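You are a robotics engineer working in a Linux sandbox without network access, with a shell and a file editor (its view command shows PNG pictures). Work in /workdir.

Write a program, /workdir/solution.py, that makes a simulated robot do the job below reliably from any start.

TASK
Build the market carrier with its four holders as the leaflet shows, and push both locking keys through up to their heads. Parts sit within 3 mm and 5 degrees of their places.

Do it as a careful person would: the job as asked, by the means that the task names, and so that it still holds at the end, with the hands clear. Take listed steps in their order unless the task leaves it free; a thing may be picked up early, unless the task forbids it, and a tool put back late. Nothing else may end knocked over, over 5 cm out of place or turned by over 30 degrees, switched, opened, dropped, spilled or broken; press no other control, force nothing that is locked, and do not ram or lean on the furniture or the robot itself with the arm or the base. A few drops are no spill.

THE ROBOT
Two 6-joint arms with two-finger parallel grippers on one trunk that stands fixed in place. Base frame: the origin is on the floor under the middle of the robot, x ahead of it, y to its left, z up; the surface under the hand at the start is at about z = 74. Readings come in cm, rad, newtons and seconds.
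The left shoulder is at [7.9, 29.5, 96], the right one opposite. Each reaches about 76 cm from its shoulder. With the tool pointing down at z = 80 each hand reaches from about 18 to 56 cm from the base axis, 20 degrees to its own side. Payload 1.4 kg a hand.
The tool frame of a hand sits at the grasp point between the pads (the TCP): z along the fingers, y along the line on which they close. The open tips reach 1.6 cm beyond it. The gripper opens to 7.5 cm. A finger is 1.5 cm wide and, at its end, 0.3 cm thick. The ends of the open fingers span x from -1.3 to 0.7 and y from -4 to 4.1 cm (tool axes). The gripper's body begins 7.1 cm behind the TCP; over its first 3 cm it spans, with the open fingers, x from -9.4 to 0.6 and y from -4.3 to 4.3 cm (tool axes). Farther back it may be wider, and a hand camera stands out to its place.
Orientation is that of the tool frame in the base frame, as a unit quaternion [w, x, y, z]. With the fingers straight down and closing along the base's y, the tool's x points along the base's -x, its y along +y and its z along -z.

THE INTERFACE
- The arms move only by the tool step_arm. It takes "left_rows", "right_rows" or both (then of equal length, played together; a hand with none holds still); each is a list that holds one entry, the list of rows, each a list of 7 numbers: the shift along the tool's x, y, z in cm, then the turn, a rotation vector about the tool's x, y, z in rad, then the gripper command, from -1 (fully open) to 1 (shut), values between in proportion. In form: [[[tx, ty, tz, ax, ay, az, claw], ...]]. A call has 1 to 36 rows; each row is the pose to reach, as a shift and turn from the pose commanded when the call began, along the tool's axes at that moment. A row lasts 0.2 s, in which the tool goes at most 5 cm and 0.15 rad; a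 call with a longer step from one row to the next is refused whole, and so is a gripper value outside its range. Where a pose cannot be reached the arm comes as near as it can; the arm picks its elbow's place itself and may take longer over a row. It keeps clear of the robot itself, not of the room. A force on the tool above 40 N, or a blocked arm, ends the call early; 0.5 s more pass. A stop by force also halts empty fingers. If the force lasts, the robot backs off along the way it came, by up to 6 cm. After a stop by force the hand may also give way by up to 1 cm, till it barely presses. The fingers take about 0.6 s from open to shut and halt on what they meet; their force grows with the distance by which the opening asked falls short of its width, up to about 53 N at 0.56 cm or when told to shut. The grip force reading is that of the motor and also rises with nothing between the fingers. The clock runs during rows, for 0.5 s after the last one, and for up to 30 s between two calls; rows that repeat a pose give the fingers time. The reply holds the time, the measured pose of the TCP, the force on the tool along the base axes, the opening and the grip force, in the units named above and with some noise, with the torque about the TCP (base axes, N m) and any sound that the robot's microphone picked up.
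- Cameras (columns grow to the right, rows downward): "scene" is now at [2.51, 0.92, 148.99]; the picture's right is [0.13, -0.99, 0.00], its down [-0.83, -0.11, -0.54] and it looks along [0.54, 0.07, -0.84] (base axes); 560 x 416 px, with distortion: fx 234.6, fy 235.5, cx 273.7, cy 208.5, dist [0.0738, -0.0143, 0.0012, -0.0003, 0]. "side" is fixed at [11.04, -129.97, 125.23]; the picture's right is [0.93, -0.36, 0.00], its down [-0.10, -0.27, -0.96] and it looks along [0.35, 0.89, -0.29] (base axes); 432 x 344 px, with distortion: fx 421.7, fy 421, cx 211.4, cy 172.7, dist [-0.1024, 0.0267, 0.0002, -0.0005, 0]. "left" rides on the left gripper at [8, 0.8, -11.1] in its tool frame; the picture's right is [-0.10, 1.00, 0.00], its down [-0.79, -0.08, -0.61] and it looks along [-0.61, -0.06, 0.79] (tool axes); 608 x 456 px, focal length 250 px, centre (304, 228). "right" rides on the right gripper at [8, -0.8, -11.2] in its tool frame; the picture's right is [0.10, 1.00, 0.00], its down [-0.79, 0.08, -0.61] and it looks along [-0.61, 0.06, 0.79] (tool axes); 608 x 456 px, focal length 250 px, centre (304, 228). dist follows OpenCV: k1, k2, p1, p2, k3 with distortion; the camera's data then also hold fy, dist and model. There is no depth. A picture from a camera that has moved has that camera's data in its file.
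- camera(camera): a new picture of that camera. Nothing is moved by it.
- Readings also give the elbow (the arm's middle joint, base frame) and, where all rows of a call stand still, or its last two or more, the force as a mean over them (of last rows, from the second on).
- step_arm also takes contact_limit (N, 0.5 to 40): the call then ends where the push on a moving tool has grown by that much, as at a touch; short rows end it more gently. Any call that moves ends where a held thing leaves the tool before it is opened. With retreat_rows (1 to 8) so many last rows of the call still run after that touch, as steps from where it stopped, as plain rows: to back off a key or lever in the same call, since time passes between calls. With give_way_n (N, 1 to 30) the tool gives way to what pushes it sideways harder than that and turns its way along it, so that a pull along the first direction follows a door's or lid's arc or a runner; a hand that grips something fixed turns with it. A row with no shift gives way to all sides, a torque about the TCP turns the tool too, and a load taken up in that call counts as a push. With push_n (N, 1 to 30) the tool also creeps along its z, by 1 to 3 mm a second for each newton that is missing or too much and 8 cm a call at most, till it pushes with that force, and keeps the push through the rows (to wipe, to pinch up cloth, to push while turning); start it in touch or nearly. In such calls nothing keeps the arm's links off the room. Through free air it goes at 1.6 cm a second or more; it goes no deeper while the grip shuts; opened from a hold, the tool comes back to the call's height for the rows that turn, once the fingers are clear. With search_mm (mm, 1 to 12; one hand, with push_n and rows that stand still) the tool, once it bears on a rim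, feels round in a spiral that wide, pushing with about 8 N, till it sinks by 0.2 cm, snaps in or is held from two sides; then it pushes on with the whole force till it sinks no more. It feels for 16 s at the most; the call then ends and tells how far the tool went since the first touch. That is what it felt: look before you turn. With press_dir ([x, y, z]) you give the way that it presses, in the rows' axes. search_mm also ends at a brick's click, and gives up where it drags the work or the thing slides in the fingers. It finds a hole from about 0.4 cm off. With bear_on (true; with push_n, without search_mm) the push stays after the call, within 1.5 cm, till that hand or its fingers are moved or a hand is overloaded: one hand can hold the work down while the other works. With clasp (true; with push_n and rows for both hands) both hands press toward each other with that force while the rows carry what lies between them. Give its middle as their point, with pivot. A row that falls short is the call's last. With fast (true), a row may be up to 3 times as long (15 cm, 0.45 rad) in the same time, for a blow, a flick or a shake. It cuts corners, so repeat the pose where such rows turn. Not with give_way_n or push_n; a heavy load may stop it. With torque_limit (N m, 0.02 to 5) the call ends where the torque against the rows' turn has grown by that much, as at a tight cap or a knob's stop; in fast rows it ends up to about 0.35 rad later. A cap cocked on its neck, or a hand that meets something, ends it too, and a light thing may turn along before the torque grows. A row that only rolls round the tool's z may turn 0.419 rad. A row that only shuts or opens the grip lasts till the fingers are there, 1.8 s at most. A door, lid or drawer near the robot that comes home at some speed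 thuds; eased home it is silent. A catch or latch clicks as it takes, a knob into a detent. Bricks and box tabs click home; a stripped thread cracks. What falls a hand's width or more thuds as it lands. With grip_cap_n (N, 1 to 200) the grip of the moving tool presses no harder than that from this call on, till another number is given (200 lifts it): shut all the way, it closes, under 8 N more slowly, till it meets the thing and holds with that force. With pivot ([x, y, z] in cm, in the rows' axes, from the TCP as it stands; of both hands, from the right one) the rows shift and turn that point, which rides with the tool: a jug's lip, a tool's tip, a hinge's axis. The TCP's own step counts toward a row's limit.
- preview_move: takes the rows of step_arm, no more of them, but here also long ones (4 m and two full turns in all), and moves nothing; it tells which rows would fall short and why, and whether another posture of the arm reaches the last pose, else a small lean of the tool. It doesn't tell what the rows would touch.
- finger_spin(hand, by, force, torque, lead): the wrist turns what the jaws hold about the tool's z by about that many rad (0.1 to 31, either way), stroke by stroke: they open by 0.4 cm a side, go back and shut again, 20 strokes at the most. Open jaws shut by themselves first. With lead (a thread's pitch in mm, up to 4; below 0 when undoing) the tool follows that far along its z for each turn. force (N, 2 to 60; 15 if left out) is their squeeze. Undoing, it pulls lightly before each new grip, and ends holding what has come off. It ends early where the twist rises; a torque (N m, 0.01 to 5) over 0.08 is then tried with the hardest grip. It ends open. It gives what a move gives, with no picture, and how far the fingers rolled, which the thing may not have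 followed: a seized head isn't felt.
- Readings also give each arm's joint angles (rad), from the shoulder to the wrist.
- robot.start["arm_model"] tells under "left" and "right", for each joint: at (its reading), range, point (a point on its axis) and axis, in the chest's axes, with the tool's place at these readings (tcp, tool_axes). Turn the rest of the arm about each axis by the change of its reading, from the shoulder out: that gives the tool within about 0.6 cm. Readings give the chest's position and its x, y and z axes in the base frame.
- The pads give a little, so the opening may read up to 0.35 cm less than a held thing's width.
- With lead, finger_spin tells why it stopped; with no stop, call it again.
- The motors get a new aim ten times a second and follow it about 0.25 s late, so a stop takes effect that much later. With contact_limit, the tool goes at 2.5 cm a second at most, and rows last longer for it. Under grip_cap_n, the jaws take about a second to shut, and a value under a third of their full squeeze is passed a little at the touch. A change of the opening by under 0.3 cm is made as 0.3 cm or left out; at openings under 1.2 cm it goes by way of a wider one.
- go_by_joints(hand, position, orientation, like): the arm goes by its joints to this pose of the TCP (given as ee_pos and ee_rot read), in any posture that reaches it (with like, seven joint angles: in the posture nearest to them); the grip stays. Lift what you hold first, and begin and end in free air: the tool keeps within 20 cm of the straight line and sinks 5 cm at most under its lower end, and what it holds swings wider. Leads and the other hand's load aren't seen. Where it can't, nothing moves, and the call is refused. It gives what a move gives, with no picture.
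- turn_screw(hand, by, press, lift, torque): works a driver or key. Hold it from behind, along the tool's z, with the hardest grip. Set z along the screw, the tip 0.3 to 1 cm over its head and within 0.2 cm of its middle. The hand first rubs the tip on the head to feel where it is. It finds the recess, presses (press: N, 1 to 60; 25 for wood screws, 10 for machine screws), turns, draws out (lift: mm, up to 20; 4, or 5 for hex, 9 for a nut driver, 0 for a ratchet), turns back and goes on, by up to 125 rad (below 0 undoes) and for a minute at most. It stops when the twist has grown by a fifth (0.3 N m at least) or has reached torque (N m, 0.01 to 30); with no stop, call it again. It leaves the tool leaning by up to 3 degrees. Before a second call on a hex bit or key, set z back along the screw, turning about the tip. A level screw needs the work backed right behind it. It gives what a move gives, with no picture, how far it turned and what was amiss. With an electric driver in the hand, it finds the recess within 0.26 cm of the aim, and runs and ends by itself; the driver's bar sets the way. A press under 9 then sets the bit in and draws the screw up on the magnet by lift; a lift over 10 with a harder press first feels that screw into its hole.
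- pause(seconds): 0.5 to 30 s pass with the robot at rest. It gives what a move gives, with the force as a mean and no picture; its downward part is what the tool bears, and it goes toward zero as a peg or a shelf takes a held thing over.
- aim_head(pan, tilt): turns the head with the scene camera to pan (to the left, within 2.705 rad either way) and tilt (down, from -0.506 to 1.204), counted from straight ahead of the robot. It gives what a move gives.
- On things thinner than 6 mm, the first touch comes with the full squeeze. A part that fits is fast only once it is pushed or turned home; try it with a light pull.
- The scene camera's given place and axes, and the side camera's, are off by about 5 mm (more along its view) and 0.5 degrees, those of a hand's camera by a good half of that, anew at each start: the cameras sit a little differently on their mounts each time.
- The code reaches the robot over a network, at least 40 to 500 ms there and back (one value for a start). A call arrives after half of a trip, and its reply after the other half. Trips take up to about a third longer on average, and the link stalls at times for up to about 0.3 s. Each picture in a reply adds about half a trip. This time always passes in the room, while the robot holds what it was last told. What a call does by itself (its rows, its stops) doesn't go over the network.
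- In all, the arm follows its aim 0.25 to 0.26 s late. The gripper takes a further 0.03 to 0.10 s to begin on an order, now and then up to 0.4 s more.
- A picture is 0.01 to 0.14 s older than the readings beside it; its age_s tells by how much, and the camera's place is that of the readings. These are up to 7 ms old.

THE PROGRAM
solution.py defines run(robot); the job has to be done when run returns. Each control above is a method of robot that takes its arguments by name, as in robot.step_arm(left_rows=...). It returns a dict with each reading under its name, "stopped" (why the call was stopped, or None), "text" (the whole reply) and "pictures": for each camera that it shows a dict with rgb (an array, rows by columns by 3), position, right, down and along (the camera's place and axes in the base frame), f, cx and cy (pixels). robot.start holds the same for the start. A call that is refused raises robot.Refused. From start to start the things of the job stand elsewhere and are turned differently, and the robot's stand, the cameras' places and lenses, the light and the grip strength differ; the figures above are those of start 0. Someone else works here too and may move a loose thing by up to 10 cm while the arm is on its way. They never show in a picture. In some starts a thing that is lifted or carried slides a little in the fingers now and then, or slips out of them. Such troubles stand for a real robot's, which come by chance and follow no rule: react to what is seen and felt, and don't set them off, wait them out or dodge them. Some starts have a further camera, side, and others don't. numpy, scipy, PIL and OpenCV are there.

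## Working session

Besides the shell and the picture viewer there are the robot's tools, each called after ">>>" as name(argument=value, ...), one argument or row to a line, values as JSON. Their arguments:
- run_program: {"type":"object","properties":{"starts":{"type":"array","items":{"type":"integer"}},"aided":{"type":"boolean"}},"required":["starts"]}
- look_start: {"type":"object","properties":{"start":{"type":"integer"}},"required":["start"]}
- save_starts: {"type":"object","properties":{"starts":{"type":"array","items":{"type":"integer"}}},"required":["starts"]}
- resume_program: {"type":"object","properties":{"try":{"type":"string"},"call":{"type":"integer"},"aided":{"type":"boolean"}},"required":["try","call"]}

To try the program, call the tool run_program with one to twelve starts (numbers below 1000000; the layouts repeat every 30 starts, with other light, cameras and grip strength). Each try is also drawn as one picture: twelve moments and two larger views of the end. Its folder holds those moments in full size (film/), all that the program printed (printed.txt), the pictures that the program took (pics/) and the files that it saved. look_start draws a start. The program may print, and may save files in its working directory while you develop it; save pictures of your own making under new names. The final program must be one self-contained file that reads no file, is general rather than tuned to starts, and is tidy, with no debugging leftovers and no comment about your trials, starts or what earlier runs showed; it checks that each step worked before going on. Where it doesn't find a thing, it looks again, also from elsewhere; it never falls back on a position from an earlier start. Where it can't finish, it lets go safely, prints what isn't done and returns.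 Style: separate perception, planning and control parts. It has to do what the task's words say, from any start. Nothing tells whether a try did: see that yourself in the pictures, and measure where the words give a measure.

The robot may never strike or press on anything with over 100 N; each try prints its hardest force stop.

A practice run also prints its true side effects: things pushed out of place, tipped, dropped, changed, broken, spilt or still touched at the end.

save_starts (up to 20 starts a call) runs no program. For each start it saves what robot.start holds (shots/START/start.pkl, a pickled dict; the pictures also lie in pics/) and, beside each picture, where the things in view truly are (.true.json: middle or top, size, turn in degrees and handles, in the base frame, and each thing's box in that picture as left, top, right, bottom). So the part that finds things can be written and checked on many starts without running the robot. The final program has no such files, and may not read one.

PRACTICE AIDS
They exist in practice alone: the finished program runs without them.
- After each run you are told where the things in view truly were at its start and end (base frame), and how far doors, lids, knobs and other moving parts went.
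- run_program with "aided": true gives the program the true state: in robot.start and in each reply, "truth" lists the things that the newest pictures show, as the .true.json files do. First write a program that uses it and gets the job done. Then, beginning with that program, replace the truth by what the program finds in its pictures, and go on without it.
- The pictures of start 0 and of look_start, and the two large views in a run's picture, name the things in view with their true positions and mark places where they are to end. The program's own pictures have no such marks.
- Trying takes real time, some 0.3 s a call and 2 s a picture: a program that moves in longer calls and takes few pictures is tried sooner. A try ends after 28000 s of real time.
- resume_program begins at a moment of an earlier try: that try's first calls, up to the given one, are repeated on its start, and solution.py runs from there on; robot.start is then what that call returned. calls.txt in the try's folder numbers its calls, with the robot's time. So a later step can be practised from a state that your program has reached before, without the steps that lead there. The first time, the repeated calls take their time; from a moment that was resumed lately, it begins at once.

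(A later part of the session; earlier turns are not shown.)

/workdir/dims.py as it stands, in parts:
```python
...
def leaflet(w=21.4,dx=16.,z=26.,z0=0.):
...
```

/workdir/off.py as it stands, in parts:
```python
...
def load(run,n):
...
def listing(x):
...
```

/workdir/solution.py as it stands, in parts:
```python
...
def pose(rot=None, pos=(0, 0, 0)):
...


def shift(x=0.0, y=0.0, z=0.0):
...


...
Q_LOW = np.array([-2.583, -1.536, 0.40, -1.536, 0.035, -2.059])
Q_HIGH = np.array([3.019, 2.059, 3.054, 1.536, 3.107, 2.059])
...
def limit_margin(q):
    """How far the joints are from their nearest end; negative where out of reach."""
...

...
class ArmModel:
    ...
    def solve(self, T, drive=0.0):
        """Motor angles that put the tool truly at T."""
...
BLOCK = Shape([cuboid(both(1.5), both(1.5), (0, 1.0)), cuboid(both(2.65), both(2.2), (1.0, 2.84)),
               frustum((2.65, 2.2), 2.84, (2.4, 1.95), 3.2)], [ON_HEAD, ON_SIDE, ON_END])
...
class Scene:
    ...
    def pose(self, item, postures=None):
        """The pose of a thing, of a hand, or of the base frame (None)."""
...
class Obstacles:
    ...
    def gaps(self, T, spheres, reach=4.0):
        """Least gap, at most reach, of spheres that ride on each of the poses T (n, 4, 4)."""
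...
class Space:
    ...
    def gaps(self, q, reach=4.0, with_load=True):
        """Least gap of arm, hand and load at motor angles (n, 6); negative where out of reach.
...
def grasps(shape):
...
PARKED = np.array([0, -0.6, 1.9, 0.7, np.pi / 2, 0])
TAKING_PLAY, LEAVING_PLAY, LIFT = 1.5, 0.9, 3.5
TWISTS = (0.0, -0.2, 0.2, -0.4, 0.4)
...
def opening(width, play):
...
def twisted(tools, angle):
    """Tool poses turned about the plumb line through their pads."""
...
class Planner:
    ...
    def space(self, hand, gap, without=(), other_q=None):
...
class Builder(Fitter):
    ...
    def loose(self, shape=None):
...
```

```bash
cd /workdir && cp bak/solution_039.py solution.py; ls runs/041_start108/*.pkl | tail -12; cat > q30.py <<'E'
from off import *
f=sorted(glob.glob('runs/041_start108/s*.pkl'))[-1]
x=load('041_start108',int(f[-8:-4])); listing(x)
print('table',x.stock.table, 'leaflet',x.stock.leaflet[:3,3])
b=x.loose(BLOCK)[0]; T=x.scene.pose(b); print(T)
G=grasps(BLOCK); m=x.scene.arms['left']
for tw in TWISTS+(-.6,.6):
  for twin in BLOCK.twins:
    tools=twisted(T@twin@G.poses,tw); q=m.solve(tools); q2=m.solve(shift(z=LIFT)@tools)
    lm=limit_margin(q)
    for i in np.flatnonzero(lm>-0.2):
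        sp=x.planner.space('left',opening(G.widths[i],1.5),[b],PARKED)
        print(tw,i,'w',G.widths[i],'z',tools[i,:3,2],'y',tools[i,:3,1],'q',q[i],'lm %.2f %.2f'%(lm[i],limit_margin(q2[i])),'gap',sp.gaps(np.clip(q[i],Q_LOW+.05,Q_HIGH-.05),1.5,False))
E
python3 q30.py
```

```text
runs/041_start108/s0146.pkl
runs/041_start108/s0180.pkl
runs/041_start108/s0206.pkl
runs/041_start108/s0240.pkl
runs/041_start108/s0243.pkl
runs/041_start108/s0244.pkl
runs/041_start108/s0245.pkl
runs/041_start108/s0246.pkl
runs/041_start108/s0247.pkl
runs/041_start108/s0248.pkl
runs/041_start108/s0249.pkl
runs/041_start108/s0250.pkl
carrier floor [48.3 -2.7 74. ] None
rack [ 51.7 -37.4  74. ] None
cross divider [ 51.5 -36.6  75.2] rack
long divider [ 52.4 -33.2  75. ] rack
long divider [ 53.1 -29.1  75. ] rack
long divider [ 53.7 -25.   75. ] rack
stall card [ 38.2 -28.8  75.4] rack
holder [53. 18. 74.] None
holder [65.4 21.6 74. ] None
holder [64.4 45.3 74. ] None
holder [36.7 21.2 74. ] None
upright [ 70.2 -24.2  74. ] None
upright [ 31.8 -15.3  74. ] None
handle bar [ 44.9 -49.7  74. ] None
seat block [42.9 -7.9 74.8] carrier floor
seat block [52.9 -8.7 74.8] carrier floor
seat block [53.8  2.5 74.8] carrier floor
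seat block [75.4 32.7 74. ] None
locking key [33.4 47.7 74. ] None
locking key [33.9 31.3 74. ] None
table [64.57  0.8 ] leaflet [76.02  4.48 73.98]
[[ 0.97 -0.23 -0.   75.37]
 [ 0.23  0.97  0.   32.7 ]
 [ 0.   -0.    1.   73.99]
 [ 0.    0.    0.    1.  ]]
0.0 29 w 4.4 z [0.94 0.23 0.26] y [-0.23  0.97 -0.  ] q [ 0.04  1.71  0.94 -1.36  1.85 -0.13] lm 0.18 0.16 gap [-7.73]
0.0 30 w 4.4 z [0.97 0.23 0.  ] y [-0.23  0.97 -0.  ] q [ 0.03  1.46  1.19 -1.09  1.85 -0.05] lm 0.45 0.48 gap [-9.72]
0.0 31 w 4.4 z [ 0.94  0.23 -0.26] y [-0.23  0.97 -0.  ] q [ 0.02  1.32  1.18 -0.67  1.84  0.01] lm 0.74 0.83 gap [-6.21]
0.0 32 w 4.4 z [ 0.84  0.2  -0.5 ] y [-0.23  0.97 -0.  ] q [ 0.01  1.31  0.93 -0.14  1.8   0.07] lm 0.53 0.54 gap [-2.16]
0.0 125 w 4.4 z [0.94 0.23 0.26] y [-0.23  0.97 -0.  ] q [ 0.04  1.69  0.96 -1.36  1.85 -0.13] lm 0.17 0.16 gap [-8.08]
0.0 126 w 4.4 z [0.97 0.23 0.  ] y [-0.23  0.97 -0.  ] q [ 0.03  1.45  1.2  -1.08  1.85 -0.05] lm 0.45 0.48 gap [-9.53]
0.0 127 w 4.4 z [ 0.94  0.23 -0.26] y [-0.23  0.97 -0.  ] q [ 0.02  1.31  1.19 -0.66  1.84  0.01] lm 0.75 0.84 gap [-5.86]
0.0 128 w 4.4 z [ 0.84  0.2  -0.5 ] y [-0.23  0.97 -0.  ] q [ 0.01  1.31  0.93 -0.14  1.8   0.07] lm 0.53 0.54 gap [-1.81]
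0.0 192 w 3.2 z [0.97 0.23 0.  ] y [ 0. -0. -1.] q [-0.04  1.6   1.1  -1.14  1.78  1.51] lm 0.39 0.40 gap [-4.4]
0.0 193 w 3.2 z [ 1.   -0.03  0.  ] y [ 0. -0. -1.] q [-0.13  1.64  1.01 -1.08  1.43  1.51] lm 0.42 0.45 gap [-4.06]
0.0 194 w 3.2 z [ 0.96 -0.28  0.  ] y [ 0. -0. -1.] q [-0.21  1.76  0.72 -0.91  1.09  1.51] lm 0.30 0.46 gap [-4.07]
0.0 214 w 3.2 z [0.73 0.69 0.  ] y [ 0. -0. -1.] q [ 0.12  1.71  0.83 -0.97  2.47  1.52] lm 0.35 0.50 gap [-4.04]
0.0 215 w 3.2 z [0.88 0.48 0.  ] y [ 0. -0. -1.] q [ 0.05  1.62  1.05 -1.11  2.13  1.52] lm 0.43 0.43 gap [-4.05]
0.0 216 w 3.2 z [0.97 0.23 0.  ] y [-0.  0.  1.] q [ 0.11  1.68  0.9  -1.02  1.93 -1.62] lm 0.38 0.44 gap [-4.05]
0.0 217 w 3.2 z [0.88 0.48 0.  ] y [-0.  0.  1.] q [ 0.17  1.98  0.23 -0.64  2.25 -1.62] lm -0.17 0.26 gap [-9.42]
0.0 236 w 3.2 z [ 0.69 -0.73  0.  ] y [-0.  0.  1.] q [-0.22  1.81  0.6  -0.84  0.55 -1.63] lm 0.20 0.42 gap [-4.59]
0.0 237 w 3.2 z [ 0.85 -0.52  0.  ] y [-0.  0.  1.] q [-0.15  1.65  0.97 -1.06  0.89 -1.63] lm 0.41 0.43 gap [-4.07]
0.0 238 w 3.2 z [ 0.96 -0.28  0.  ] y [-0.  0.  1.] q [-0.06  1.6   1.09 -1.14  1.23 -1.63] lm 0.40 0.40 gap [-4.35]
0.0 239 w 3.2 z [ 1.   -0.03  0.  ] y [-0.  0.  1.] q [ 0.03  1.61  1.07 -1.12  1.59 -1.63] lm 0.41 0.42 gap [-4.06]
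0.0 5 w 4.4 z [0.94 0.23 0.26] y [-0.23  0.97 -0.  ] q [ 0.04  1.71  0.94 -1.36  1.85 -0.13] lm 0.18 0.16 gap [-7.73]
0.0 6 w 4.4 z [0.97 0.23 0.  ] y [-0.23  0.97 -0.  ] q [ 0.03  1.46  1.19 -1.09  1.85 -0.05] lm 0.45 0.48 gap [-9.72]
0.0 7 w 4.4 z [ 0.94  0.23 -0.26] y [-0.23  0.97 -0.  ] q [ 0.02  1.32  1.18 -0.67  1.84  0.01] lm 0.74 0.83 gap [-6.21]
0.0 8 w 4.4 z [ 0.84  0.2  -0.5 ] y [-0.23  0.97 -0.  ] q [ 0.01  1.31  0.93 -0.14  1.8   0.07] lm 0.53 0.54 gap [-2.16]
0.0 101 w 4.4 z [0.94 0.23 0.26] y [-0.23  0.97 -0.  ] q [ 0.04  1.69  0.96 -1.36  1.85 -0.13] lm 0.17 0.16 gap [-8.08]
0.0 102 w 4.4 z [0.97 0.23 0.  ] y [-0.23  0.97 -0.  ] q [ 0.03  1.45  1.2  -1.08  1.85 -0.05] lm 0.45 0.48 gap [-9.53]
0.0 103 w 4.4 z [ 0.94  0.23 -0.26] y [-0.23  0.97 -0.  ] q [ 0.02  1.31  1.19 -0.66  1.84  0.01] lm 0.75 0.84 gap [-5.86]
0.0 104 w 4.4 z [ 0.84  0.2  -0.5 ] y [-0.23  0.97 -0.  ] q [ 0.01  1.31  0.93 -0.14  1.8   0.07] lm 0.53 0.54 gap [-1.81]
0.0 202 w 3.2 z [0.73 0.69 0.  ] y [ 0. -0. -1.] q [ 0.12  1.71  0.83 -0.97  2.47  1.52] lm 0.35 0.50 gap [-4.04]
0.0 203 w 3.2 z [0.88 0.48 0.  ] y [ 0. -0. -1.] q [ 0.05  1.62  1.05 -1.11  2.13  1.52] lm 0.43 0.43 gap [-4.05]
0.0 204 w 3.2 z [0.97 0.23 0.  ] y [ 0. -0. -1.] q [-0.04  1.6   1.1  -1.14  1.78  1.51] lm 0.39 0.40 gap [-4.4]
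0.0 205 w 3.2 z [ 1.   -0.03  0.  ] y [ 0. -0. -1.] q [-0.13  1.64  1.01 -1.08  1.43  1.51] lm 0.42 0.45 gap [-4.06]
0.0 206 w 3.2 z [ 0.96 -0.28  0.  ] y [ 0. -0. -1.] q [-0.21  1.76  0.72 -0.91  1.09  1.51] lm 0.30 0.46 gap [-4.07]
0.0 224 w 3.2 z [ 0.69 -0.73  0.  ] y [-0.  0.  1.] q [-0.22  1.81  0.6  -0.84  0.55 -1.63] lm 0.20 0.42 gap [-4.59]
0.0 225 w 3.2 z [ 0.85 -0.52  0.  ] y [-0.  0.  1.] q [-0.15  1.65  0.97 -1.06  0.89 -1.63] lm 0.41 0.43 gap [-4.07]
0.0 226 w 3.2 z [ 0.96 -0.28  0.  ] y [-0.  0.  1.] q [-0.06  1.6   1.09 -1.14  1.23 -1.63] lm 0.40 0.40 gap [-4.35]
0.0 227 w 3.2 z [ 1.   -0.03  0.  ] y [-0.  0.  1.] q [ 0.03  1.61  1.07 -1.12  1.59 -1.63] lm 0.41 0.42 gap [-4.06]
0.0 228 w 3.2 z [0.97 0.23 0.  ] y [-0.  0.  1.] q [ 0.11  1.68  0.9  -1.02  1.93 -1.62] lm 0.38 0.44 gap [-4.05]
0.0 229 w 3.2 z [0.88 0.48 0.  ] y [-0.  0.  1.] q [ 0.17  1.98  0.23 -0.64  2.25 -1.62] lm -0.17 0.26 gap [-9.42]
-0.2 29 w 4.4 z [0.96 0.03 0.26] y [-0.04  1.   -0.  ] q [-0.03  1.69  0.99 -1.38  1.59 -0.05] lm 0.15 0.15 gap [-7.73]
-0.2 30 w 4.4 z [1.   0.04 0.  ] y [-0.04  1.   -0.  ] q [-0.03  1.44  1.22 -1.11  1.59 -0.06] lm 0.43 0.46 gap [-9.72]
-0.2 31 w 4.4 z [ 0.97  0.03 -0.26] y [-0.04  1.   -0.  ] q [-0.03  1.3   1.22 -0.7   1.59 -0.06] lm 0.75 0.85 gap [-6.21]
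-0.2 32 w 4.4 z [ 0.87  0.03 -0.5 ] y [-0.04  1.   -0.  ] q [-0.03  1.3   0.97 -0.18  1.59 -0.06] lm 0.57 0.58 gap [-2.16]
-0.2 125 w 4.4 z [0.96 0.03 0.26] y [-0.04  1.   -0.  ] q [-0.03  1.67  1.01 -1.38  1.59 -0.05] lm 0.15 0.15 gap [-8.08]
-0.2 126 w 4.4 z [1.   0.04 0.  ] y [-0.04  1.   -0.  ] q [-0.03  1.43  1.23 -1.11  1.59 -0.06] lm 0.43 0.46 gap [-9.53]
-0.2 127 w 4.4 z [ 0.97  0.03 -0.26] y [-0.04  1.   -0.  ] q [-0.03  1.29  1.22 -0.69  1.59 -0.06] lm 0.77 0.86 gap [-5.86]
-0.2 128 w 4.4 z [ 0.87  0.03 -0.5 ] y [-0.04  1.   -0.  ] q [-0.03  1.29  0.97 -0.17  1.59 -0.06] lm 0.57 0.58 gap [-1.81]
-0.2 192 w 3.2 z [1.   0.04 0.  ] y [ 0. -0. -1.] q [-0.11  1.62  1.05 -1.11  1.51  1.51] lm 0.43 0.43 gap [-4.06]
-0.2 193 w 3.2 z [ 0.97 -0.22  0.  ] y [ 0. -0. -1.] q [-0.19  1.71  0.82 -0.97  1.17  1.51] lm 0.34 0.49 gap [-4.06]
-0.2 213 w 3.2 z [0.68 0.73 0.  ] y [ 0. -0. -1.] q [ 0.14  1.75  0.74 -0.92  2.55  1.52] lm 0.31 0.47 gap [-4.54]
-0.2 214 w 3.2 z [0.85 0.53 0.  ] y [ 0. -0. -1.] q [ 0.07  1.63  1.02 -1.09  2.21  1.52] lm 0.43 0.45 gap [-4.04]
-0.2 215 w 3.2 z [0.96 0.29 0.  ] y [ 0. -0. -1.] q [-0.02  1.6   1.1  -1.14  1.86  1.52] lm 0.39 0.40 gap [-4.41]
-0.2 216 w 3.2 z [1.   0.04 0.  ] y [-0.  0.  1.] q [ 0.05  1.62  1.05 -1.11  1.67 -1.62] lm 0.43 0.43 gap [-4.05]
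-0.2 217 w 3.2 z [0.96 0.29 0.  ] y [-0.  0.  1.] q [ 0.13  1.71  0.82 -0.97  2.01 -1.62] lm 0.35 0.44 gap [-4.16]
-0.2 237 w 3.2 z [ 0.73 -0.68  0.  ] y [-0.  0.  1.] q [-0.21  1.75  0.73 -0.92  0.63 -1.63] lm 0.31 0.43 gap [-4.08]
-0.2 238 w 3.2 z [ 0.88 -0.47  0.  ] y [-0.  0.  1.] q [-0.13  1.63  1.01 -1.09  0.97 -1.63] lm 0.42 0.43 gap [-4.07]
-0.2 239 w 3.2 z [ 0.97 -0.22  0.  ] y [-0.  0.  1.] q [-0.04  1.6   1.1  -1.14  1.32 -1.63] lm 0.39 0.40 gap [-4.35]
-0.2 5 w 4.4 z [0.96 0.03 0.26] y [-0.04  1.   -0.  ] q [-0.03  1.69  0.99 -1.38  1.59 -0.05] lm 0.15 0.15 gap [-7.73]
-0.2 6 w 4.4 z [1.   0.04 0.  ] y [-0.04  1.   -0.  ] q [-0.03  1.44  1.22 -1.11  1.59 -0.06] lm 0.43 0.46 gap [-9.72]
-0.2 7 w 4.4 z [ 0.97  0.03 -0.26] y [-0.04  1.   -0.  ] q [-0.03  1.3   1.22 -0.7   1.59 -0.06] lm 0.75 0.85 gap [-6.21]
-0.2 8 w 4.4 z [ 0.87  0.03 -0.5 ] y [-0.04  1.   -0.  ] q [-0.03  1.3   0.97 -0.18  1.59 -0.06] lm 0.57 0.58 gap [-2.16]
-0.2 101 w 4.4 z [0.96 0.03 0.26] y [-0.04  1.   -0.  ] q [-0.03  1.67  1.01 -1.38  1.59 -0.05] lm 0.15 0.15 gap [-8.08]
-0.2 102 w 4.4 z [1.   0.04 0.  ] y [-0.04  1.   -0.  ] q [-0.03  1.43  1.23 -1.11  1.59 -0.06] lm 0.43 0.46 gap [-9.53]
-0.2 103 w 4.4 z [ 0.97  0.03 -0.26] y [-0.04  1.   -0.  ] q [-0.03  1.29  1.22 -0.69  1.59 -0.06] lm 0.77 0.86 gap [-5.86]
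-0.2 104 w 4.4 z [ 0.87  0.03 -0.5 ] y [-0.04  1.   -0.  ] q [-0.03  1.29  0.97 -0.17  1.59 -0.06] lm 0.57 0.58 gap [-1.81]
-0.2 201 w 3.2 z [0.68 0.73 0.  ] y [ 0. -0. -1.] q [ 0.14  1.75  0.74 -0.92  2.55  1.52] lm 0.31 0.47 gap [-4.54]
-0.2 202 w 3.2 z [0.85 0.53 0.  ] y [ 0. -0. -1.] q [ 0.07  1.63  1.02 -1.09  2.21  1.52] lm 0.43 0.45 gap [-4.04]
-0.2 203 w 3.2 z [0.96 0.29 0.  ] y [ 0. -0. -1.] q [-0.02  1.6   1.1  -1.14  1.86  1.52] lm 0.39 0.40 gap [-4.41]
-0.2 204 w 3.2 z [1.   0.04 0.  ] y [ 0. -0. -1.] q [-0.11  1.62  1.05 -1.11  1.51  1.51] lm 0.43 0.43 gap [-4.06]
-0.2 205 w 3.2 z [ 0.97 -0.22  0.  ] y [ 0. -0. -1.] q [-0.19  1.71  0.82 -0.97  1.17  1.51] lm 0.34 0.49 gap [-4.06]
-0.2 225 w 3.2 z [ 0.73 -0.68  0.  ] y [-0.  0.  1.] q [-0.21  1.75  0.73 -0.92  0.63 -1.63] lm 0.31 0.43 gap [-4.08]
-0.2 226 w 3.2 z [ 0.88 -0.47  0.  ] y [-0.  0.  1.] q [-0.13  1.63  1.01 -1.09  0.97 -1.63] lm 0.42 0.43 gap [-4.07]
-0.2 227 w 3.2 z [ 0.97 -0.22  0.  ] y [-0.  0.  1.] q [-0.04  1.6   1.1  -1.14  1.32 -1.63] lm 0.39 0.40 gap [-4.35]
-0.2 228 w 3.2 z [1.   0.04 0.  ] y [-0.  0.  1.] q [ 0.05  1.62  1.05 -1.11  1.67 -1.62] lm 0.43 0.43 gap [-4.05]
-0.2 229 w 3.2 z [0.96 0.29 0.  ] y [-0.  0.  1.] q [ 0.13  1.71  0.82 -0.97  2.01 -1.62] lm 0.35 0.44 gap [-4.16]
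0.2 29 w 4.4 z [0.88 0.41 0.26] y [-0.42  0.91 -0.  ] q [ 0.1   1.78  0.77 -1.29  2.1  -0.2 ] lm 0.25 0.21 gap [-7.73]
0.2 30 w 4.4 z [0.91 0.42 0.  ] y [-0.42  0.91 -0.  ] q [ 0.09  1.5   1.07 -1.02  2.11 -0.05] lm 0.52 0.54 gap [-9.72]
0.2 31 w 4.4 z [ 0.88  0.41 -0.26] y [-0.42  0.91 -0.  ] q [ 0.08  1.36  1.08 -0.58  2.08  0.09] lm 0.68 0.73 gap [-6.21]
0.2 32 w 4.4 z [ 0.79  0.37 -0.5 ] y [-0.42  0.91 -0.  ] q [ 0.06  1.37  0.79 -0.02  2.01  0.2 ] lm 0.39 0.41 gap [-3.61]
0.2 125 w 4.4 z [0.88 0.41 0.26] y [-0.42  0.91 -0.  ] q [ 0.1   1.77  0.79 -1.29  2.1  -0.2 ] lm 0.24 0.21 gap [-8.08]
0.2 126 w 4.4 z [0.91 0.42 0.  ] y [-0.42  0.91 -0.  ] q [ 0.09  1.49  1.09 -1.01  2.11 -0.05] lm 0.52 0.55 gap [-9.53]
0.2 127 w 4.4 z [ 0.88  0.41 -0.26] y [-0.42  0.91 -0.  ] q [ 0.08  1.35  1.08 -0.57  2.08  0.09] lm 0.68 0.73 gap [-5.86]
0.2 128 w 4.4 z [ 0.79  0.37 -0.5 ] y [-0.42  0.91 -0.  ] q [ 0.06  1.36  0.79 -0.02  2.01  0.2 ] lm 0.39 0.41 gap [-3.61]
0.2 192 w 3.2 z [0.91 0.42 0.  ] y [ 0. -0. -1.] q [ 0.02  1.61  1.08 -1.12  2.05  1.52] lm 0.41 0.42 gap [-4.06]
0.2 193 w 3.2 z [0.98 0.17 0.  ] y [ 0. -0. -1.] q [-0.07  1.6   1.09 -1.14  1.69  1.51] lm 0.40 0.40 gap [-4.39]
0.2 194 w 3.2 z [ 1.   -0.09  0.  ] y [ 0. -0. -1.] q [-0.15  1.65  0.96 -1.06  1.35  1.51] lm 0.41 0.48 gap [-4.06]
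0.2 195 w 3.2 z [ 0.94 -0.34  0.  ] y [ 0. -0. -1.] q [-0.22  1.82  0.58 -0.84  1.01  1.51] lm 0.18 0.41 gap [-4.68]
0.2 214 w 3.2 z [0.57 0.82 0.  ] y [ 0. -0. -1.] q [ 0.17  1.95  0.29 -0.67  2.71  1.53] lm -0.11 0.28 gap [-9.06]
0.2 215 w 3.2 z [0.77 0.64 0.  ] y [ 0. -0. -1.] q [ 0.11  1.68  0.9  -1.02  2.39  1.52] lm 0.38 0.51 gap [-4.05]
0.2 216 w 3.2 z [0.91 0.42 0.  ] y [-0.  0.  1.] q [ 0.16  1.83  0.55 -0.82  2.18 -1.62] lm 0.15 0.39 gap [-5.66]
0.2 235 w 3.2 z [ 0.64 -0.77  0.  ] y [-0.  0.  1.] q [-0.23  1.92  0.35 -0.71  0.48 -1.63] lm -0.05 0.30 gap [-7.28]
0.2 236 w 3.2 z [ 0.82 -0.57  0.  ] y [-0.  0.  1.] q [-0.17  1.67  0.91 -1.03  0.81 -1.63] lm 0.38 0.43 gap [-4.07]
0.2 237 w 3.2 z [ 0.94 -0.34  0.  ] y [-0.  0.  1.] q [-0.09  1.61  1.08 -1.13  1.15 -1.63] lm 0.41 0.41 gap [-4.35]
0.2 238 w 3.2 z [ 1.   -0.09  0.  ] y [-0.  0.  1.] q [ 0.01  1.6   1.09 -1.14  1.5  -1.63] lm 0.40 0.41 gap [-4.36]
0.2 239 w 3.2 z [0.98 0.17 0.  ] y [-0.  0.  1.] q [ 0.09  1.66  0.96 -1.05  1.85 -1.62] lm 0.40 0.43 gap [-4.06]
0.2 5 w 4.4 z [0.88 0.41 0.26] y [-0.42  0.91 -0.  ] q [ 0.1   1.78  0.77 -1.29  2.1  -0.2 ] lm 0.25 0.21 gap [-7.73]
0.2 6 w 4.4 z [0.91 0.42 0.  ] y [-0.42  0.91 -0.  ] q [ 0.09  1.5   1.07 -1.02  2.11 -0.05] lm 0.52 0.54 gap [-9.72]
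0.2 7 w 4.4 z [ 0.88  0.41 -0.26] y [-0.42  0.91 -0.  ] q [ 0.08  1.36  1.08 -0.58  2.08  0.09] lm 0.68 0.73 gap [-6.21]
0.2 8 w 4.4 z [ 0.79  0.37 -0.5 ] y [-0.42  0.91 -0.  ] q [ 0.06  1.37  0.79 -0.02  2.01  0.2 ] lm 0.39 0.41 gap [-3.61]
0.2 101 w 4.4 z [0.88 0.41 0.26] y [-0.42  0.91 -0.  ] q [ 0.1   1.77  0.79 -1.29  2.1  -0.2 ] lm 0.24 0.21 gap [-8.08]
0.2 102 w 4.4 z [0.91 0.42 0.  ] y [-0.42  0.91 -0.  ] q [ 0.09  1.49  1.09 -1.01  2.11 -0.05] lm 0.52 0.55 gap [-9.53]
0.2 103 w 4.4 z [ 0.88  0.41 -0.26] y [-0.42  0.91 -0.  ] q [ 0.08  1.35  1.08 -0.57  2.08  0.09] lm 0.68 0.73 gap [-5.86]
0.2 104 w 4.4 z [ 0.79  0.37 -0.5 ] y [-0.42  0.91 -0.  ] q [ 0.06  1.36  0.79 -0.02  2.01  0.2 ] lm 0.39 0.41 gap [-3.61]
0.2 202 w 3.2 z [0.57 0.82 0.  ] y [ 0. -0. -1.] q [ 0.17  1.95  0.29 -0.67  2.71  1.53] lm -0.11 0.28 gap [-9.06]
0.2 203 w 3.2 z [0.77 0.64 0.  ] y [ 0. -0. -1.] q [ 0.11  1.68  0.9  -1.02  2.39  1.52] lm 0.38 0.51 gap [-4.05]
0.2 204 w 3.2 z [0.91 0.42 0.  ] y [ 0. -0. -1.] q [ 0.02  1.61  1.08 -1.12  2.05  1.52] lm 0.41 0.42 gap [-4.06]
0.2 205 w 3.2 z [0.98 0.17 0.  ] y [ 0. -0. -1.] q [-0.07  1.6   1.09 -1.14  1.69  1.51] lm 0.40 0.40 gap [-4.39]
0.2 206 w 3.2 z [ 1.   -0.09  0.  ] y [ 0. -0. -1.] q [-0.15  1.65  0.96 -1.06  1.35  1.51] lm 0.41 0.48 gap [-4.06]
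0.2 207 w 3.2 z [ 0.94 -0.34  0.  ] y [ 0. -0. -1.] q [-0.22  1.82  0.58 -0.84  1.01  1.51] lm 0.18 0.41 gap [-4.68]
0.2 223 w 3.2 z [ 0.64 -0.77  0.  ] y [-0.  0.  1.] q [-0.23  1.92  0.35 -0.71  0.48 -1.63] lm -0.05 0.30 gap [-7.28]
0.2 224 w 3.2 z [ 0.82 -0.57  0.  ] y [-0.  0.  1.] q [-0.17  1.67  0.91 -1.03  0.81 -1.63] lm 0.38 0.43 gap [-4.07]
0.2 225 w 3.2 z [ 0.94 -0.34  0.  ] y [-0.  0.  1.] q [-0.09  1.61  1.08 -1.13  1.15 -1.63] lm 0.41 0.41 gap [-4.35]
0.2 226 w 3.2 z [ 1.   -0.09  0.  ] y [-0.  0.  1.] q [ 0.01  1.6   1.09 -1.14  1.5  -1.63] lm 0.40 0.41 gap [-4.36]
0.2 227 w 3.2 z [0.98 0.17 0.  ] y [-0.  0.  1.] q [ 0.09  1.66  0.96 -1.05  1.85 -1.62] lm 0.40 0.43 gap [-4.06]
0.2 228 w 3.2 z [0.91 0.42 0.  ] y [-0.  0.  1.] q [ 0.16  1.83  0.55 -0.82  2.18 -1.62] lm 0.15 0.39 gap [-5.66]
-0.4 29 w 4.4 z [ 0.95 -0.16  0.26] y [ 0.16  0.99 -0.  ] q [-0.1   1.71  0.94 -1.36  1.33  0.02] lm 0.18 0.16 gap [-7.73]
-0.4 30 w 4.4 z [ 0.99 -0.16  0.  ] y [ 0.16  0.99 -0.  ] q [-0.1   1.46  1.19 -1.08  1.32 -0.06] lm 0.45 0.48 gap [-9.72]
-0.4 31 w 4.4 z [ 0.95 -0.16 -0.26] y [ 0.16  0.99 -0.  ] q [-0.09  1.32  1.18 -0.67  1.34 -0.12] lm 0.74 0.83 gap [-6.21]
< truncated lines 155-167 >
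....4 218 w 3.2 z [0.94 0.35 0.  ] y [-0.  0.  1.] q [ 0.14  1.75  0.73 -0.92  2.09 -1.62] lm 0.31 0.44 gap [-4.68]
-0.4 238 w 3.2 z [ 0.77 -0.63  0.  ] y [-0.  0.  1.] q [-0.19  1.71  0.82 -0.97  0.71 -1.63] lm 0.35 0.43 gap [-4.07]
-0.4 239 w 3.2 z [ 0.91 -0.41  0.  ] y [-0.  0.  1.] q [-0.11  1.62  1.05 -1.11  1.05 -1.63] lm 0.43 0.43 gap [-4.06]
-0.4 5 w 4.4 z [ 0.95 -0.16  0.26] y [ 0.16  0.99 -0.  ] q [-0.1   1.71  0.94 -1.36  1.33  0.02] lm 0.18 0.16 gap [-7.73]
-0.4 6 w 4.4 z [ 0.99 -0.16  0.  ] y [ 0.16  0.99 -0.  ] q [-0.1   1.46  1.19 -1.08  1.32 -0.06] lm 0.45 0.48 gap [-9.72]
-0.4 7 w 4.4 z [ 0.95 -0.16 -0.26] y [ 0.16  0.99 -0.  ] q [-0.09  1.32  1.18 -0.67  1.34 -0.12] lm 0.74 0.83 gap [-6.21]
-0.4 8 w 4.4 z [ 0.86 -0.14 -0.5 ] y [ 0.16  0.99 -0.  ] q [-0.08  1.31  0.92 -0.14  1.37 -0.18] lm 0.52 0.54 gap [-2.16]
-0.4 101 w 4.4 z [ 0.95 -0.16  0.26] y [ 0.16  0.99 -0.  ] q [-0.1   1.69  0.96 -1.36  1.33  0.02] lm 0.17 0.16 gap [-8.08]
-0.4 102 w 4.4 z [ 0.99 -0.16  0.  ] y [ 0.16  0.99 -0.  ] q [-0.1   1.45  1.2  -1.08  1.32 -0.06] lm 0.45 0.48 gap [-9.53]
-0.4 103 w 4.4 z [ 0.95 -0.16 -0.26] y [ 0.16  0.99 -0.  ] q [-0.09  1.31  1.19 -0.66  1.34 -0.12] lm 0.75 0.83 gap [-5.86]
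-0.4 104 w 4.4 z [ 0.86 -0.14 -0.5 ] y [ 0.16  0.99 -0.  ] q [-0.08  1.31  0.93 -0.13  1.37 -0.18] lm 0.53 0.54 gap [-1.81]
-0.4 200 w 3.2 z [ 0.63  0.77 -0.  ] y [ 0. -0. -1.] q [ 0.15  1.8   0.62 -0.84  2.62  1.52] lm 0.22 0.43 gap [-5.6]
-0.4 201 w 3.2 z [0.81 0.58 0.  ] y [ 0. -0. -1.] q [ 0.08  1.65  0.97 -1.06  2.29  1.52] lm 0.41 0.48 gap [-4.03]
-0.4 202 w 3.2 z [0.94 0.35 0.  ] y [ 0. -0. -1.] q [-0.    1.6   1.1  -1.14  1.94  1.52] lm 0.40 0.41 gap [-4.42]
-0.4 203 w 3.2 z [1.  0.1 0. ] y [ 0. -0. -1.] q [-0.09  1.61  1.07 -1.12  1.59  1.51] lm 0.41 0.42 gap [-4.06]
-0.4 204 w 3.2 z [ 0.99 -0.16  0.  ] y [ 0. -0. -1.] q [-0.17  1.68  0.89 -1.01  1.25  1.51] lm 0.38 0.51 gap [-4.06]
-0.4 226 w 3.2 z [ 0.77 -0.63  0.  ] y [-0.  0.  1.] q [-0.19  1.71  0.82 -0.97  0.71 -1.63] lm 0.35 0.43 gap [-4.07]
-0.4 227 w 3.2 z [ 0.91 -0.41  0.  ] y [-0.  0.  1.] q [-0.11  1.62  1.05 -1.11  1.05 -1.63] lm 0.43 0.43 gap [-4.06]
-0.4 228 w 3.2 z [ 0.99 -0.16  0.  ] y [-0.  0.  1.] q [-0.02  1.6   1.1  -1.14  1.4  -1.63] lm 0.39 0.40 gap [-4.35]
-0.4 229 w 3.2 z [1.  0.1 0. ] y [-0.  0.  1.] q [ 0.07  1.63  1.01 -1.09  1.75 -1.62] lm 0.43 0.43 gap [-4.04]
-0.4 230 w 3.2 z [0.94 0.35 0.  ] y [-0.  0.  1.] q [ 0.14  1.75  0.73 -0.92  2.09 -1.62] lm 0.31 0.44 gap [-4.68]
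0.4 30 w 4.4 z [0.8  0.59 0.  ] y [-0.59  0.8  -0.  ] q [ 0.14  1.6   0.86 -0.89  2.37 -0.05] lm 0.46 0.57 gap [-9.72]
0.4 31 w 4.4 z [ 0.78  0.57 -0.26] y [-0.59  0.8  -0.  ] q [ 0.12  1.44  0.87 -0.4   2.31  0.19] lm 0.47 0.53 gap [-6.21]
0.4 32 w 4.4 z [ 0.7   0.51 -0.5 ] y [-0.59  0.8  -0.  ] q [0.09 1.57 0.37 0.28 2.2  0.36] lm -0.03 -0.00 gap [-4.6]
0.4 126 w 4.4 z [0.8  0.59 0.  ] y [-0.59  0.8  -0.  ] q [ 0.14  1.58  0.87 -0.89  2.37 -0.05] lm 0.47 0.58 gap [-9.53]
0.4 127 w 4.4 z [ 0.78  0.57 -0.26] y [-0.59  0.8  -0.  ] q [ 0.12  1.43  0.88 -0.4   2.31  0.19] lm 0.48 0.54 gap [-5.86]
0.4 128 w 4.4 z [ 0.7   0.51 -0.5 ] y [-0.59  0.8  -0.  ] q [0.09 1.56 0.38 0.29 2.2  0.36] lm -0.02 -0.00 gap [-5.16]
0.4 192 w 3.2 z [0.8  0.59 0.  ] y [ 0. -0. -1.] q [ 0.09  1.65  0.96 -1.05  2.31  1.52] lm 0.40 0.48 gap [-4.06]
0.4 193 w 3.2 z [0.93 0.37 0.  ] y [ 0. -0. -1.] q [ 0.    1.6   1.09 -1.14  1.96  1.52] lm 0.40 0.41 gap [-4.4]
0.4 194 w 3.2 z [0.99 0.11 0.  ] y [ 0. -0. -1.] q [-0.09  1.61  1.08 -1.13  1.61  1.51] lm 0.41 0.41 gap [-4.21]
0.4 195 w 3.2 z [ 0.99 -0.15  0.  ] y [ 0. -0. -1.] q [-0.17  1.68  0.91 -1.02  1.27  1.51] lm 0.38 0.50 gap [-4.06]
0.4 196 w 3.2 z [ 0.92 -0.4   0.  ] y [ 0. -0. -1.] q [-0.23  1.94  0.32 -0.69  0.94  1.51] lm -0.08 0.29 gap [-8.75]
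0.4 215 w 3.2 z [0.62 0.78 0.  ] y [ 0. -0. -1.] q [ 0.16  1.82  0.57 -0.82  2.64  1.52] lm 0.17 0.40 gap [-5.68]
0.4 235 w 3.2 z [ 0.78 -0.62  0.  ] y [-0.  0.  1.] q [-0.19  1.7   0.84 -0.98  0.73 -1.63] lm 0.36 0.43 gap [-4.06]
0.4 236 w 3.2 z [ 0.92 -0.4   0.  ] y [-0.  0.  1.] q [-0.11  1.62  1.06 -1.11  1.07 -1.63] lm 0.42 0.43 gap [-4.06]
0.4 237 w 3.2 z [ 0.99 -0.15  0.  ] y [-0.  0.  1.] q [-0.02  1.6   1.1  -1.14  1.42 -1.63] lm 0.39 0.40 gap [-4.36]
0.4 238 w 3.2 z [0.99 0.11 0.  ] y [-0.  0.  1.] q [ 0.07  1.64  1.   -1.08  1.77 -1.63] lm 0.42 0.43 gap [-4.06]
0.4 239 w 3.2 z [0.93 0.37 0.  ] y [-0.  0.  1.] q [ 0.14  1.76  0.7  -0.9   2.1  -1.62] lm 0.30 0.44 gap [-4.92]
0.4 6 w 4.4 z [0.8  0.59 0.  ] y [-0.59  0.8  -0.  ] q [ 0.14  1.6   0.86 -0.89  2.37 -0.05] lm 0.46 0.57 gap [-9.72]
0.4 7 w 4.4 z [ 0.78  0.57 -0.26] y [-0.59  0.8  -0.  ] q [ 0.12  1.44  0.87 -0.4   2.31  0.19] lm 0.47 0.53 gap [-6.21]
0.4 8 w 4.4 z [ 0.7   0.51 -0.5 ] y [-0.59  0.8  -0.  ] q [0.09 1.57 0.37 0.28 2.2  0.36] lm -0.03 -0.00 gap [-4.6]
0.4 102 w 4.4 z [0.8  0.59 0.  ] y [-0.59  0.8  -0.  ] q [ 0.14  1.58  0.87 -0.89  2.37 -0.05] lm 0.47 0.58 gap [-9.53]
0.4 103 w 4.4 z [ 0.78  0.57 -0.26] y [-0.59  0.8  -0.  ] q [ 0.12  1.43  0.88 -0.4   2.31  0.19] lm 0.48 0.54 gap [-5.86]
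0.4 104 w 4.4 z [ 0.7   0.51 -0.5 ] y [-0.59  0.8  -0.  ] q [0.09 1.56 0.38 0.29 2.2  0.36] lm -0.02 -0.00 gap [-5.16]
0.4 203 w 3.2 z [0.62 0.78 0.  ] y [ 0. -0. -1.] q [ 0.16  1.82  0.57 -0.82  2.64  1.52] lm 0.17 0.40 gap [-5.68]
0.4 204 w 3.2 z [0.8  0.59 0.  ] y [ 0. -0. -1.] q [ 0.09  1.65  0.96 -1.05  2.31  1.52] lm 0.40 0.48 gap [-4.06]
0.4 205 w 3.2 z [0.93 0.37 0.  ] y [ 0. -0. -1.] q [ 0.    1.6   1.09 -1.14  1.96  1.52] lm 0.40 0.41 gap [-4.4]
0.4 206 w 3.2 z [0.99 0.11 0.  ] y [ 0. -0. -1.] q [-0.09  1.61  1.08 -1.13  1.61  1.51] lm 0.41 0.41 gap [-4.21]
0.4 207 w 3.2 z [ 0.99 -0.15  0.  ] y [ 0. -0. -1.] q [-0.17  1.68  0.91 -1.02  1.27  1.51] lm 0.38 0.50 gap [-4.06]
0.4 208 w 3.2 z [ 0.92 -0.4   0.  ] y [ 0. -0. -1.] q [-0.23  1.94  0.32 -0.69  0.94  1.51] lm -0.08 0.29 gap [-8.75]
0.4 223 w 3.2 z [ 0.78 -0.62  0.  ] y [-0.  0.  1.] q [-0.19  1.7   0.84 -0.98  0.73 -1.63] lm 0.36 0.43 gap [-4.06]
0.4 224 w 3.2 z [ 0.92 -0.4   0.  ] y [-0.  0.  1.] q [-0.11  1.62  1.06 -1.11  1.07 -1.63] lm 0.42 0.43 gap [-4.06]
0.4 225 w 3.2 z [ 0.99 -0.15  0.  ] y [-0.  0.  1.] q [-0.02  1.6   1.1  -1.14  1.42 -1.63] lm 0.39 0.40 gap [-4.36]
0.4 226 w 3.2 z [0.99 0.11 0.  ] y [-0.  0.  1.] q [ 0.07  1.64  1.   -1.08  1.77 -1.63] lm 0.42 0.43 gap [-4.06]
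0.4 227 w 3.2 z [0.93 0.37 0.  ] y [-0.  0.  1.] q [ 0.14  1.76  0.7  -0.9   2.1  -1.62] lm 0.30 0.44 gap [-4.92]
-0.6 29 w 4.4 z [ 0.9  -0.34  0.26] y [ 0.36  0.93 -0.  ] q [-0.16  1.79  0.76 -1.29  1.08  0.09] lm 0.25 0.22 gap [-7.73]
-0.6 30 w 4.4 z [ 0.93 -0.36  0.  ] y [ 0.36  0.93 -0.  ] q [-0.16  1.51  1.07 -1.01  1.06 -0.06] lm 0.52 0.54 gap [-9.72]
-0.6 31 w 4.4 z [ 0.9  -0.34 -0.26] y [ 0.36  0.93 -0.  ] q [-0.14  1.36  1.07 -0.57  1.09 -0.2 ] lm 0.67 0.73 gap [-6.21]
-0.6 32 w 4.4 z [ 0.81 -0.31 -0.5 ] y [ 0.36  0.93 -0.  ] q [-0.12  1.38  0.78 -0.02  1.17 -0.32] lm 0.38 0.40 gap [-2.29]
-0.6 125 w 4.4 z [ 0.9  -0.34  0.26] y [ 0.36  0.93 -0.  ] q [-0.16  1.77  0.78 -1.29  1.08  0.09] lm 0.24 0.21 gap [-8.08]
-0.6 126 w 4.4 z [ 0.93 -0.36  0.  ] y [ 0.36  0.93 -0.  ] q [-0.16  1.49  1.08 -1.01  1.06 -0.06] lm 0.52 0.55 gap [-9.53]
-0.6 127 w 4.4 z [ 0.9  -0.34 -0.26] y [ 0.36  0.93 -0.  ] q [-0.14  1.35  1.08 -0.57  1.09 -0.2 ] lm 0.68 0.73 gap [-5.86]
-0.6 128 w 4.4 z [ 0.81 -0.31 -0.5 ] y [ 0.36  0.93 -0.  ] q [-0.12  1.37  0.79 -0.01  1.17 -0.32] lm 0.39 0.40 gap [-2.29]
-0.6 192 w 3.2 z [ 0.93 -0.36  0.  ] y [ 0. -0. -1.] q [-0.22  1.84  0.54 -0.81  1.    1.51] lm 0.14 0.38 gap [-4.92]
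-0.6 211 w 3.2 z [ 0.59  0.81 -0.  ] y [ 0. -0. -1.] q [ 0.17  1.9   0.39 -0.72  2.7   1.53] lm -0.01 0.32 gap [-6.05]
-0.6 212 w 3.2 z [ 0.78  0.63 -0.  ] y [ 0. -0. -1.] q [ 0.1   1.67  0.92 -1.02  2.37  1.52] lm 0.39 0.51 gap [-4.01]
-0.6 213 w 3.2 z [0.91 0.41 0.  ] y [ 0. -0. -1.] q [ 0.02  1.61  1.08 -1.13  2.03  1.52] lm 0.41 0.42 gap [-4.03]
-0.6 214 w 3.2 z [0.99 0.16 0.  ] y [ 0. -0. -1.] q [-0.07  1.6   1.09 -1.13  1.67  1.52] lm 0.40 0.41 gap [-4.42]
-0.6 215 w 3.2 z [ 0.99 -0.1   0.  ] y [ 0. -0. -1.] q [-0.16  1.66  0.95 -1.05  1.33  1.51] lm 0.40 0.48 gap [-4.05]
-0.6 216 w 3.2 z [ 0.93 -0.36  0.  ] y [-0.  0.  1.] q [-0.09  1.61  1.07 -1.12  1.13 -1.63] lm 0.41 0.42 gap [-4.34]
-0.6 217 w 3.2 z [ 0.99 -0.1   0.  ] y [-0.  0.  1.] q [ 0.    1.6   1.1  -1.14  1.48 -1.62] lm 0.40 0.40 gap [-4.36]
-0.6 218 w 3.2 z [0.99 0.16 0.  ] y [-0.  0.  1.] q [ 0.09  1.65  0.97 -1.06  1.83 -1.62] lm 0.41 0.44 gap [-4.03]
-0.6 219 w 3.2 z [0.91 0.41 0.  ] y [-0.  0.  1.] q [ 0.16  1.81  0.6  -0.84  2.16 -1.62] lm 0.20 0.42 gap [-5.65]
-0.6 239 w 3.2 z [ 0.81 -0.59  0.  ] y [-0.  0.  1.] q [-0.17  1.68  0.9  -1.02  0.79 -1.63] lm 0.38 0.43 gap [-4.06]
-0.6 5 w 4.4 z [ 0.9  -0.34  0.26] y [ 0.36  0.93 -0.  ] q [-0.16  1.79  0.76 -1.29  1.08  0.09] lm 0.25 0.22 gap [-7.73]
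-0.6 6 w 4.4 z [ 0.93 -0.36  0.  ] y [ 0.36  0.93 -0.  ] q [-0.16  1.51  1.07 -1.01  1.06 -0.06] lm 0.52 0.54 gap [-9.72]
-0.6 7 w 4.4 z [ 0.9  -0.34 -0.26] y [ 0.36  0.93 -0.  ] q [-0.14  1.36  1.07 -0.57  1.09 -0.2 ] lm 0.67 0.73 gap [-6.21]
-0.6 8 w 4.4 z [ 0.81 -0.31 -0.5 ] y [ 0.36  0.93 -0.  ] q [-0.12  1.38  0.78 -0.02  1.17 -0.32] lm 0.38 0.40 gap [-2.29]
-0.6 101 w 4.4 z [ 0.9  -0.34  0.26] y [ 0.36  0.93 -0.  ] q [-0.16  1.77  0.78 -1.29  1.08  0.09] lm 0.24 0.21 gap [-8.08]
-0.6 102 w 4.4 z [ 0.93 -0.36  0.  ] y [ 0.36  0.93 -0.  ] q [-0.16  1.49  1.08 -1.01  1.06 -0.06] lm 0.52 0.55 gap [-9.53]
-0.6 103 w 4.4 z [ 0.9  -0.34 -0.26] y [ 0.36  0.93 -0.  ] q [-0.14  1.35  1.08 -0.57  1.09 -0.2 ] lm 0.68 0.73 gap [-5.86]
-0.6 104 w 4.4 z [ 0.81 -0.31 -0.5 ] y [ 0.36  0.93 -0.  ] q [-0.12  1.37  0.79 -0.01  1.17 -0.32] lm 0.39 0.40 gap [-2.29]
-0.6 199 w 3.2 z [ 0.59  0.81 -0.  ] y [ 0. -0. -1.] q [ 0.17  1.9   0.39 -0.72  2.7   1.53] lm -0.01 0.32 gap [-6.05]
-0.6 200 w 3.2 z [ 0.78  0.63 -0.  ] y [ 0. -0. -1.] q [ 0.1   1.67  0.92 -1.02  2.37  1.52] lm 0.39 0.51 gap [-4.01]
-0.6 201 w 3.2 z [0.91 0.41 0.  ] y [ 0. -0. -1.] q [ 0.02  1.61  1.08 -1.13  2.03  1.52] lm 0.41 0.42 gap [-4.03]
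-0.6 202 w 3.2 z [0.99 0.16 0.  ] y [ 0. -0. -1.] q [-0.07  1.6   1.09 -1.13  1.67  1.52] lm 0.40 0.41 gap [-4.42]
-0.6 203 w 3.2 z [ 0.99 -0.1   0.  ] y [ 0. -0. -1.] q [-0.16  1.66  0.95 -1.05  1.33  1.51] lm 0.40 0.48 gap [-4.05]
-0.6 204 w 3.2 z [ 0.93 -0.36  0.  ] y [ 0. -0. -1.] q [-0.22  1.84  0.54 -0.81  1.    1.51] lm 0.14 0.38 gap [-4.92]
-0.6 227 w 3.2 z [ 0.81 -0.59  0.  ] y [-0.  0.  1.] q [-0.17  1.68  0.9  -1.02  0.79 -1.63] lm 0.38 0.43 gap [-4.06]
-0.6 228 w 3.2 z [ 0.93 -0.36  0.  ] y [-0.  0.  1.] q [-0.09  1.61  1.07 -1.12  1.13 -1.63] lm 0.41 0.42 gap [-4.34]
-0.6 229 w 3.2 z [ 0.99 -0.1   0.  ] y [-0.  0.  1.] q [ 0.    1.6   1.1  -1.14  1.48 -1.62] lm 0.40 0.40 gap [-4.36]
-0.6 230 w 3.2 z [0.99 0.16 0.  ] y [-0.  0.  1.] q [ 0.09  1.65  0.97 -1.06  1.83 -1.62] lm 0.41 0.44 gap [-4.03]
-0.6 231 w 3.2 z [0.91 0.41 0.  ] y [-0.  0.  1.] q [ 0.16  1.81  0.6  -0.84  2.16 -1.62] lm 0.20 0.42 gap [-5.65]
0.6 31 w 4.4 z [ 0.65  0.72 -0.26] y [-0.74  0.67 -0.  ] q [0.16 1.7  0.31 0.02 2.53 0.32] lm -0.09 0.08 gap [-9.08]
0.6 78 w 5.3 z [ 0.74 -0.67  0.  ] y [0.67 0.74 0.  ] q [-0.24  1.81  0.39 -0.63  0.61 -0.06] lm -0.01 0.26 gap [-7.91]
0.6 79 w 5.3 z [ 0.72 -0.65 -0.26] y [0.67 0.74 0.  ] q [-0.22  1.62  0.46 -0.08  0.68 -0.42] lm 0.06 0.19 gap [-6.21]
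0.6 126 w 4.4 z [0.67 0.74 0.  ] y [-0.74  0.67 -0.  ] q [ 0.18  1.85  0.28 -0.56  2.6  -0.05] lm -0.12 0.21 gap [-7.91]
0.6 127 w 4.4 z [ 0.65  0.72 -0.26] y [-0.74  0.67 -0.  ] q [0.16 1.68 0.33 0.01 2.53 0.32] lm -0.07 0.09 gap [-9.48]
0.6 174 w 5.3 z [ 0.74 -0.67  0.  ] y [0.67 0.74 0.  ] q [-0.24  1.78  0.44 -0.65  0.61 -0.06] lm 0.04 0.28 gap [-9.77]
0.6 175 w 5.3 z [ 0.72 -0.65 -0.26] y [0.67 0.74 0.  ] q [-0.22  1.61  0.48 -0.09  0.68 -0.42] lm 0.08 0.20 gap [-5.86]
0.6 192 w 3.2 z [0.67 0.74 0.  ] y [ 0.  0. -1.] q [ 0.14  1.76  0.71 -0.9   2.56  1.52] lm 0.30 0.46 gap [-4.84]
0.6 193 w 3.2 z [0.84 0.54 0.  ] y [ 0.  0. -1.] q [ 0.07  1.64  1.01 -1.08  2.23  1.52] lm 0.42 0.45 gap [-4.07]
0.6 194 w 3.2 z [0.95 0.31 0.  ] y [ 0.  0. -1.] q [-0.02  1.6   1.1  -1.14  1.88  1.51] lm 0.39 0.40 gap [-4.39]
0.6 195 w 3.2 z [1.   0.05 0.  ] y [ 0.  0. -1.] q [-0.11  1.62  1.05 -1.11  1.53  1.51] lm 0.42 0.43 gap [-4.06]
0.6 196 w 3.2 z [ 0.98 -0.21  0.  ] y [ 0.  0. -1.] q [-0.19  1.71  0.84 -0.98  1.19  1.51] lm 0.35 0.50 gap [-4.06]
0.6 234 w 3.2 z [ 0.74 -0.67  0.  ] y [-0. -0.  1.] q [-0.2   1.74  0.76 -0.93  0.65 -1.63] lm 0.32 0.43 gap [-4.06]
0.6 235 w 3.2 z [ 0.89 -0.46  0.  ] y [-0. -0.  1.] q [-0.13  1.63  1.02 -1.09  0.99 -1.63] lm 0.43 0.43 gap [-4.06]
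0.6 236 w 3.2 z [ 0.98 -0.21  0.  ] y [-0. -0.  1.] q [-0.04  1.6   1.1  -1.14  1.34 -1.63] lm 0.39 0.40 gap [-4.36]
0.6 237 w 3.2 z [1.   0.05 0.  ] y [-0. -0.  1.] q [ 0.05  1.62  1.04 -1.1   1.69 -1.63] lm 0.43 0.43 gap [-4.06]
0.6 238 w 3.2 z [0.95 0.31 0.  ] y [-0. -0.  1.] q [ 0.13  1.72  0.8  -0.96  2.03 -1.62] lm 0.34 0.43 gap [-4.28]
0.6 7 w 4.4 z [ 0.65  0.72 -0.26] y [-0.74  0.67 -0.  ] q [0.16 1.7  0.31 0.02 2.53 0.32] lm -0.09 0.08 gap [-9.08]
0.6 54 w 5.3 z [ 0.74 -0.67  0.  ] y [0.67 0.74 0.  ] q [-0.24  1.81  0.39 -0.63  0.61 -0.06] lm -0.01 0.26 gap [-7.91]
0.6 55 w 5.3 z [ 0.72 -0.65 -0.26] y [0.67 0.74 0.  ] q [-0.22  1.62  0.46 -0.08  0.68 -0.42] lm 0.06 0.19 gap [-6.21]
0.6 102 w 4.4 z [0.67 0.74 0.  ] y [-0.74  0.67 -0.  ] q [ 0.18  1.85  0.28 -0.56  2.6  -0.05] lm -0.12 0.21 gap [-7.91]
0.6 103 w 4.4 z [ 0.65  0.72 -0.26] y [-0.74  0.67 -0.  ] q [0.16 1.68 0.33 0.01 2.53 0.32] lm -0.07 0.09 gap [-9.48]
0.6 150 w 5.3 z [ 0.74 -0.67  0.  ] y [0.67 0.74 0.  ] q [-0.24  1.78  0.44 -0.65  0.61 -0.06] lm 0.04 0.28 gap [-9.77]
0.6 151 w 5.3 z [ 0.72 -0.65 -0.26] y [0.67 0.74 0.  ] q [-0.22  1.61  0.48 -0.09  0.68 -0.42] lm 0.08 0.20 gap [-5.86]
0.6 204 w 3.2 z [0.67 0.74 0.  ] y [ 0.  0. -1.] q [ 0.14  1.76  0.71 -0.9   2.56  1.52] lm 0.30 0.46 gap [-4.84]
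0.6 205 w 3.2 z [0.84 0.54 0.  ] y [ 0.  0. -1.] q [ 0.07  1.64  1.01 -1.08  2.23  1.52] lm 0.42 0.45 gap [-4.07]
0.6 206 w 3.2 z [0.95 0.31 0.  ] y [ 0.  0. -1.] q [-0.02  1.6   1.1  -1.14  1.88  1.51] lm 0.39 0.40 gap [-4.39]
0.6 207 w 3.2 z [1.   0.05 0.  ] y [ 0.  0. -1.] q [-0.11  1.62  1.05 -1.11  1.53  1.51] lm 0.42 0.43 gap [-4.06]
0.6 208 w 3.2 z [ 0.98 -0.21  0.  ] y [ 0.  0. -1.] q [-0.19  1.71  0.84 -0.98  1.19  1.51] lm 0.35 0.50 gap [-4.06]
0.6 222 w 3.2 z [ 0.74 -0.67  0.  ] y [-0. -0.  1.] q [-0.2   1.74  0.76 -0.93  0.65 -1.63] lm 0.32 0.43 gap [-4.06]
0.6 223 w 3.2 z [ 0.89 -0.46  0.  ] y [-0. -0.  1.] q [-0.13  1.63  1.02 -1.09  0.99 -1.63] lm 0.43 0.43 gap [-4.06]
0.6 224 w 3.2 z [ 0.98 -0.21  0.  ] y [-0. -0.  1.] q [-0.04  1.6   1.1  -1.14  1.34 -1.63] lm 0.39 0.40 gap [-4.36]
0.6 225 w 3.2 z [1.   0.05 0.  ] y [-0. -0.  1.] q [ 0.05  1.62  1.04 -1.1   1.69 -1.63] lm 0.43 0.43 gap [-4.06]
0.6 226 w 3.2 z [0.95 0.31 0.  ] y [-0. -0.  1.] q [ 0.13  1.72  0.8  -0.96  2.03 -1.62] lm 0.34 0.43 gap [-4.28]
```

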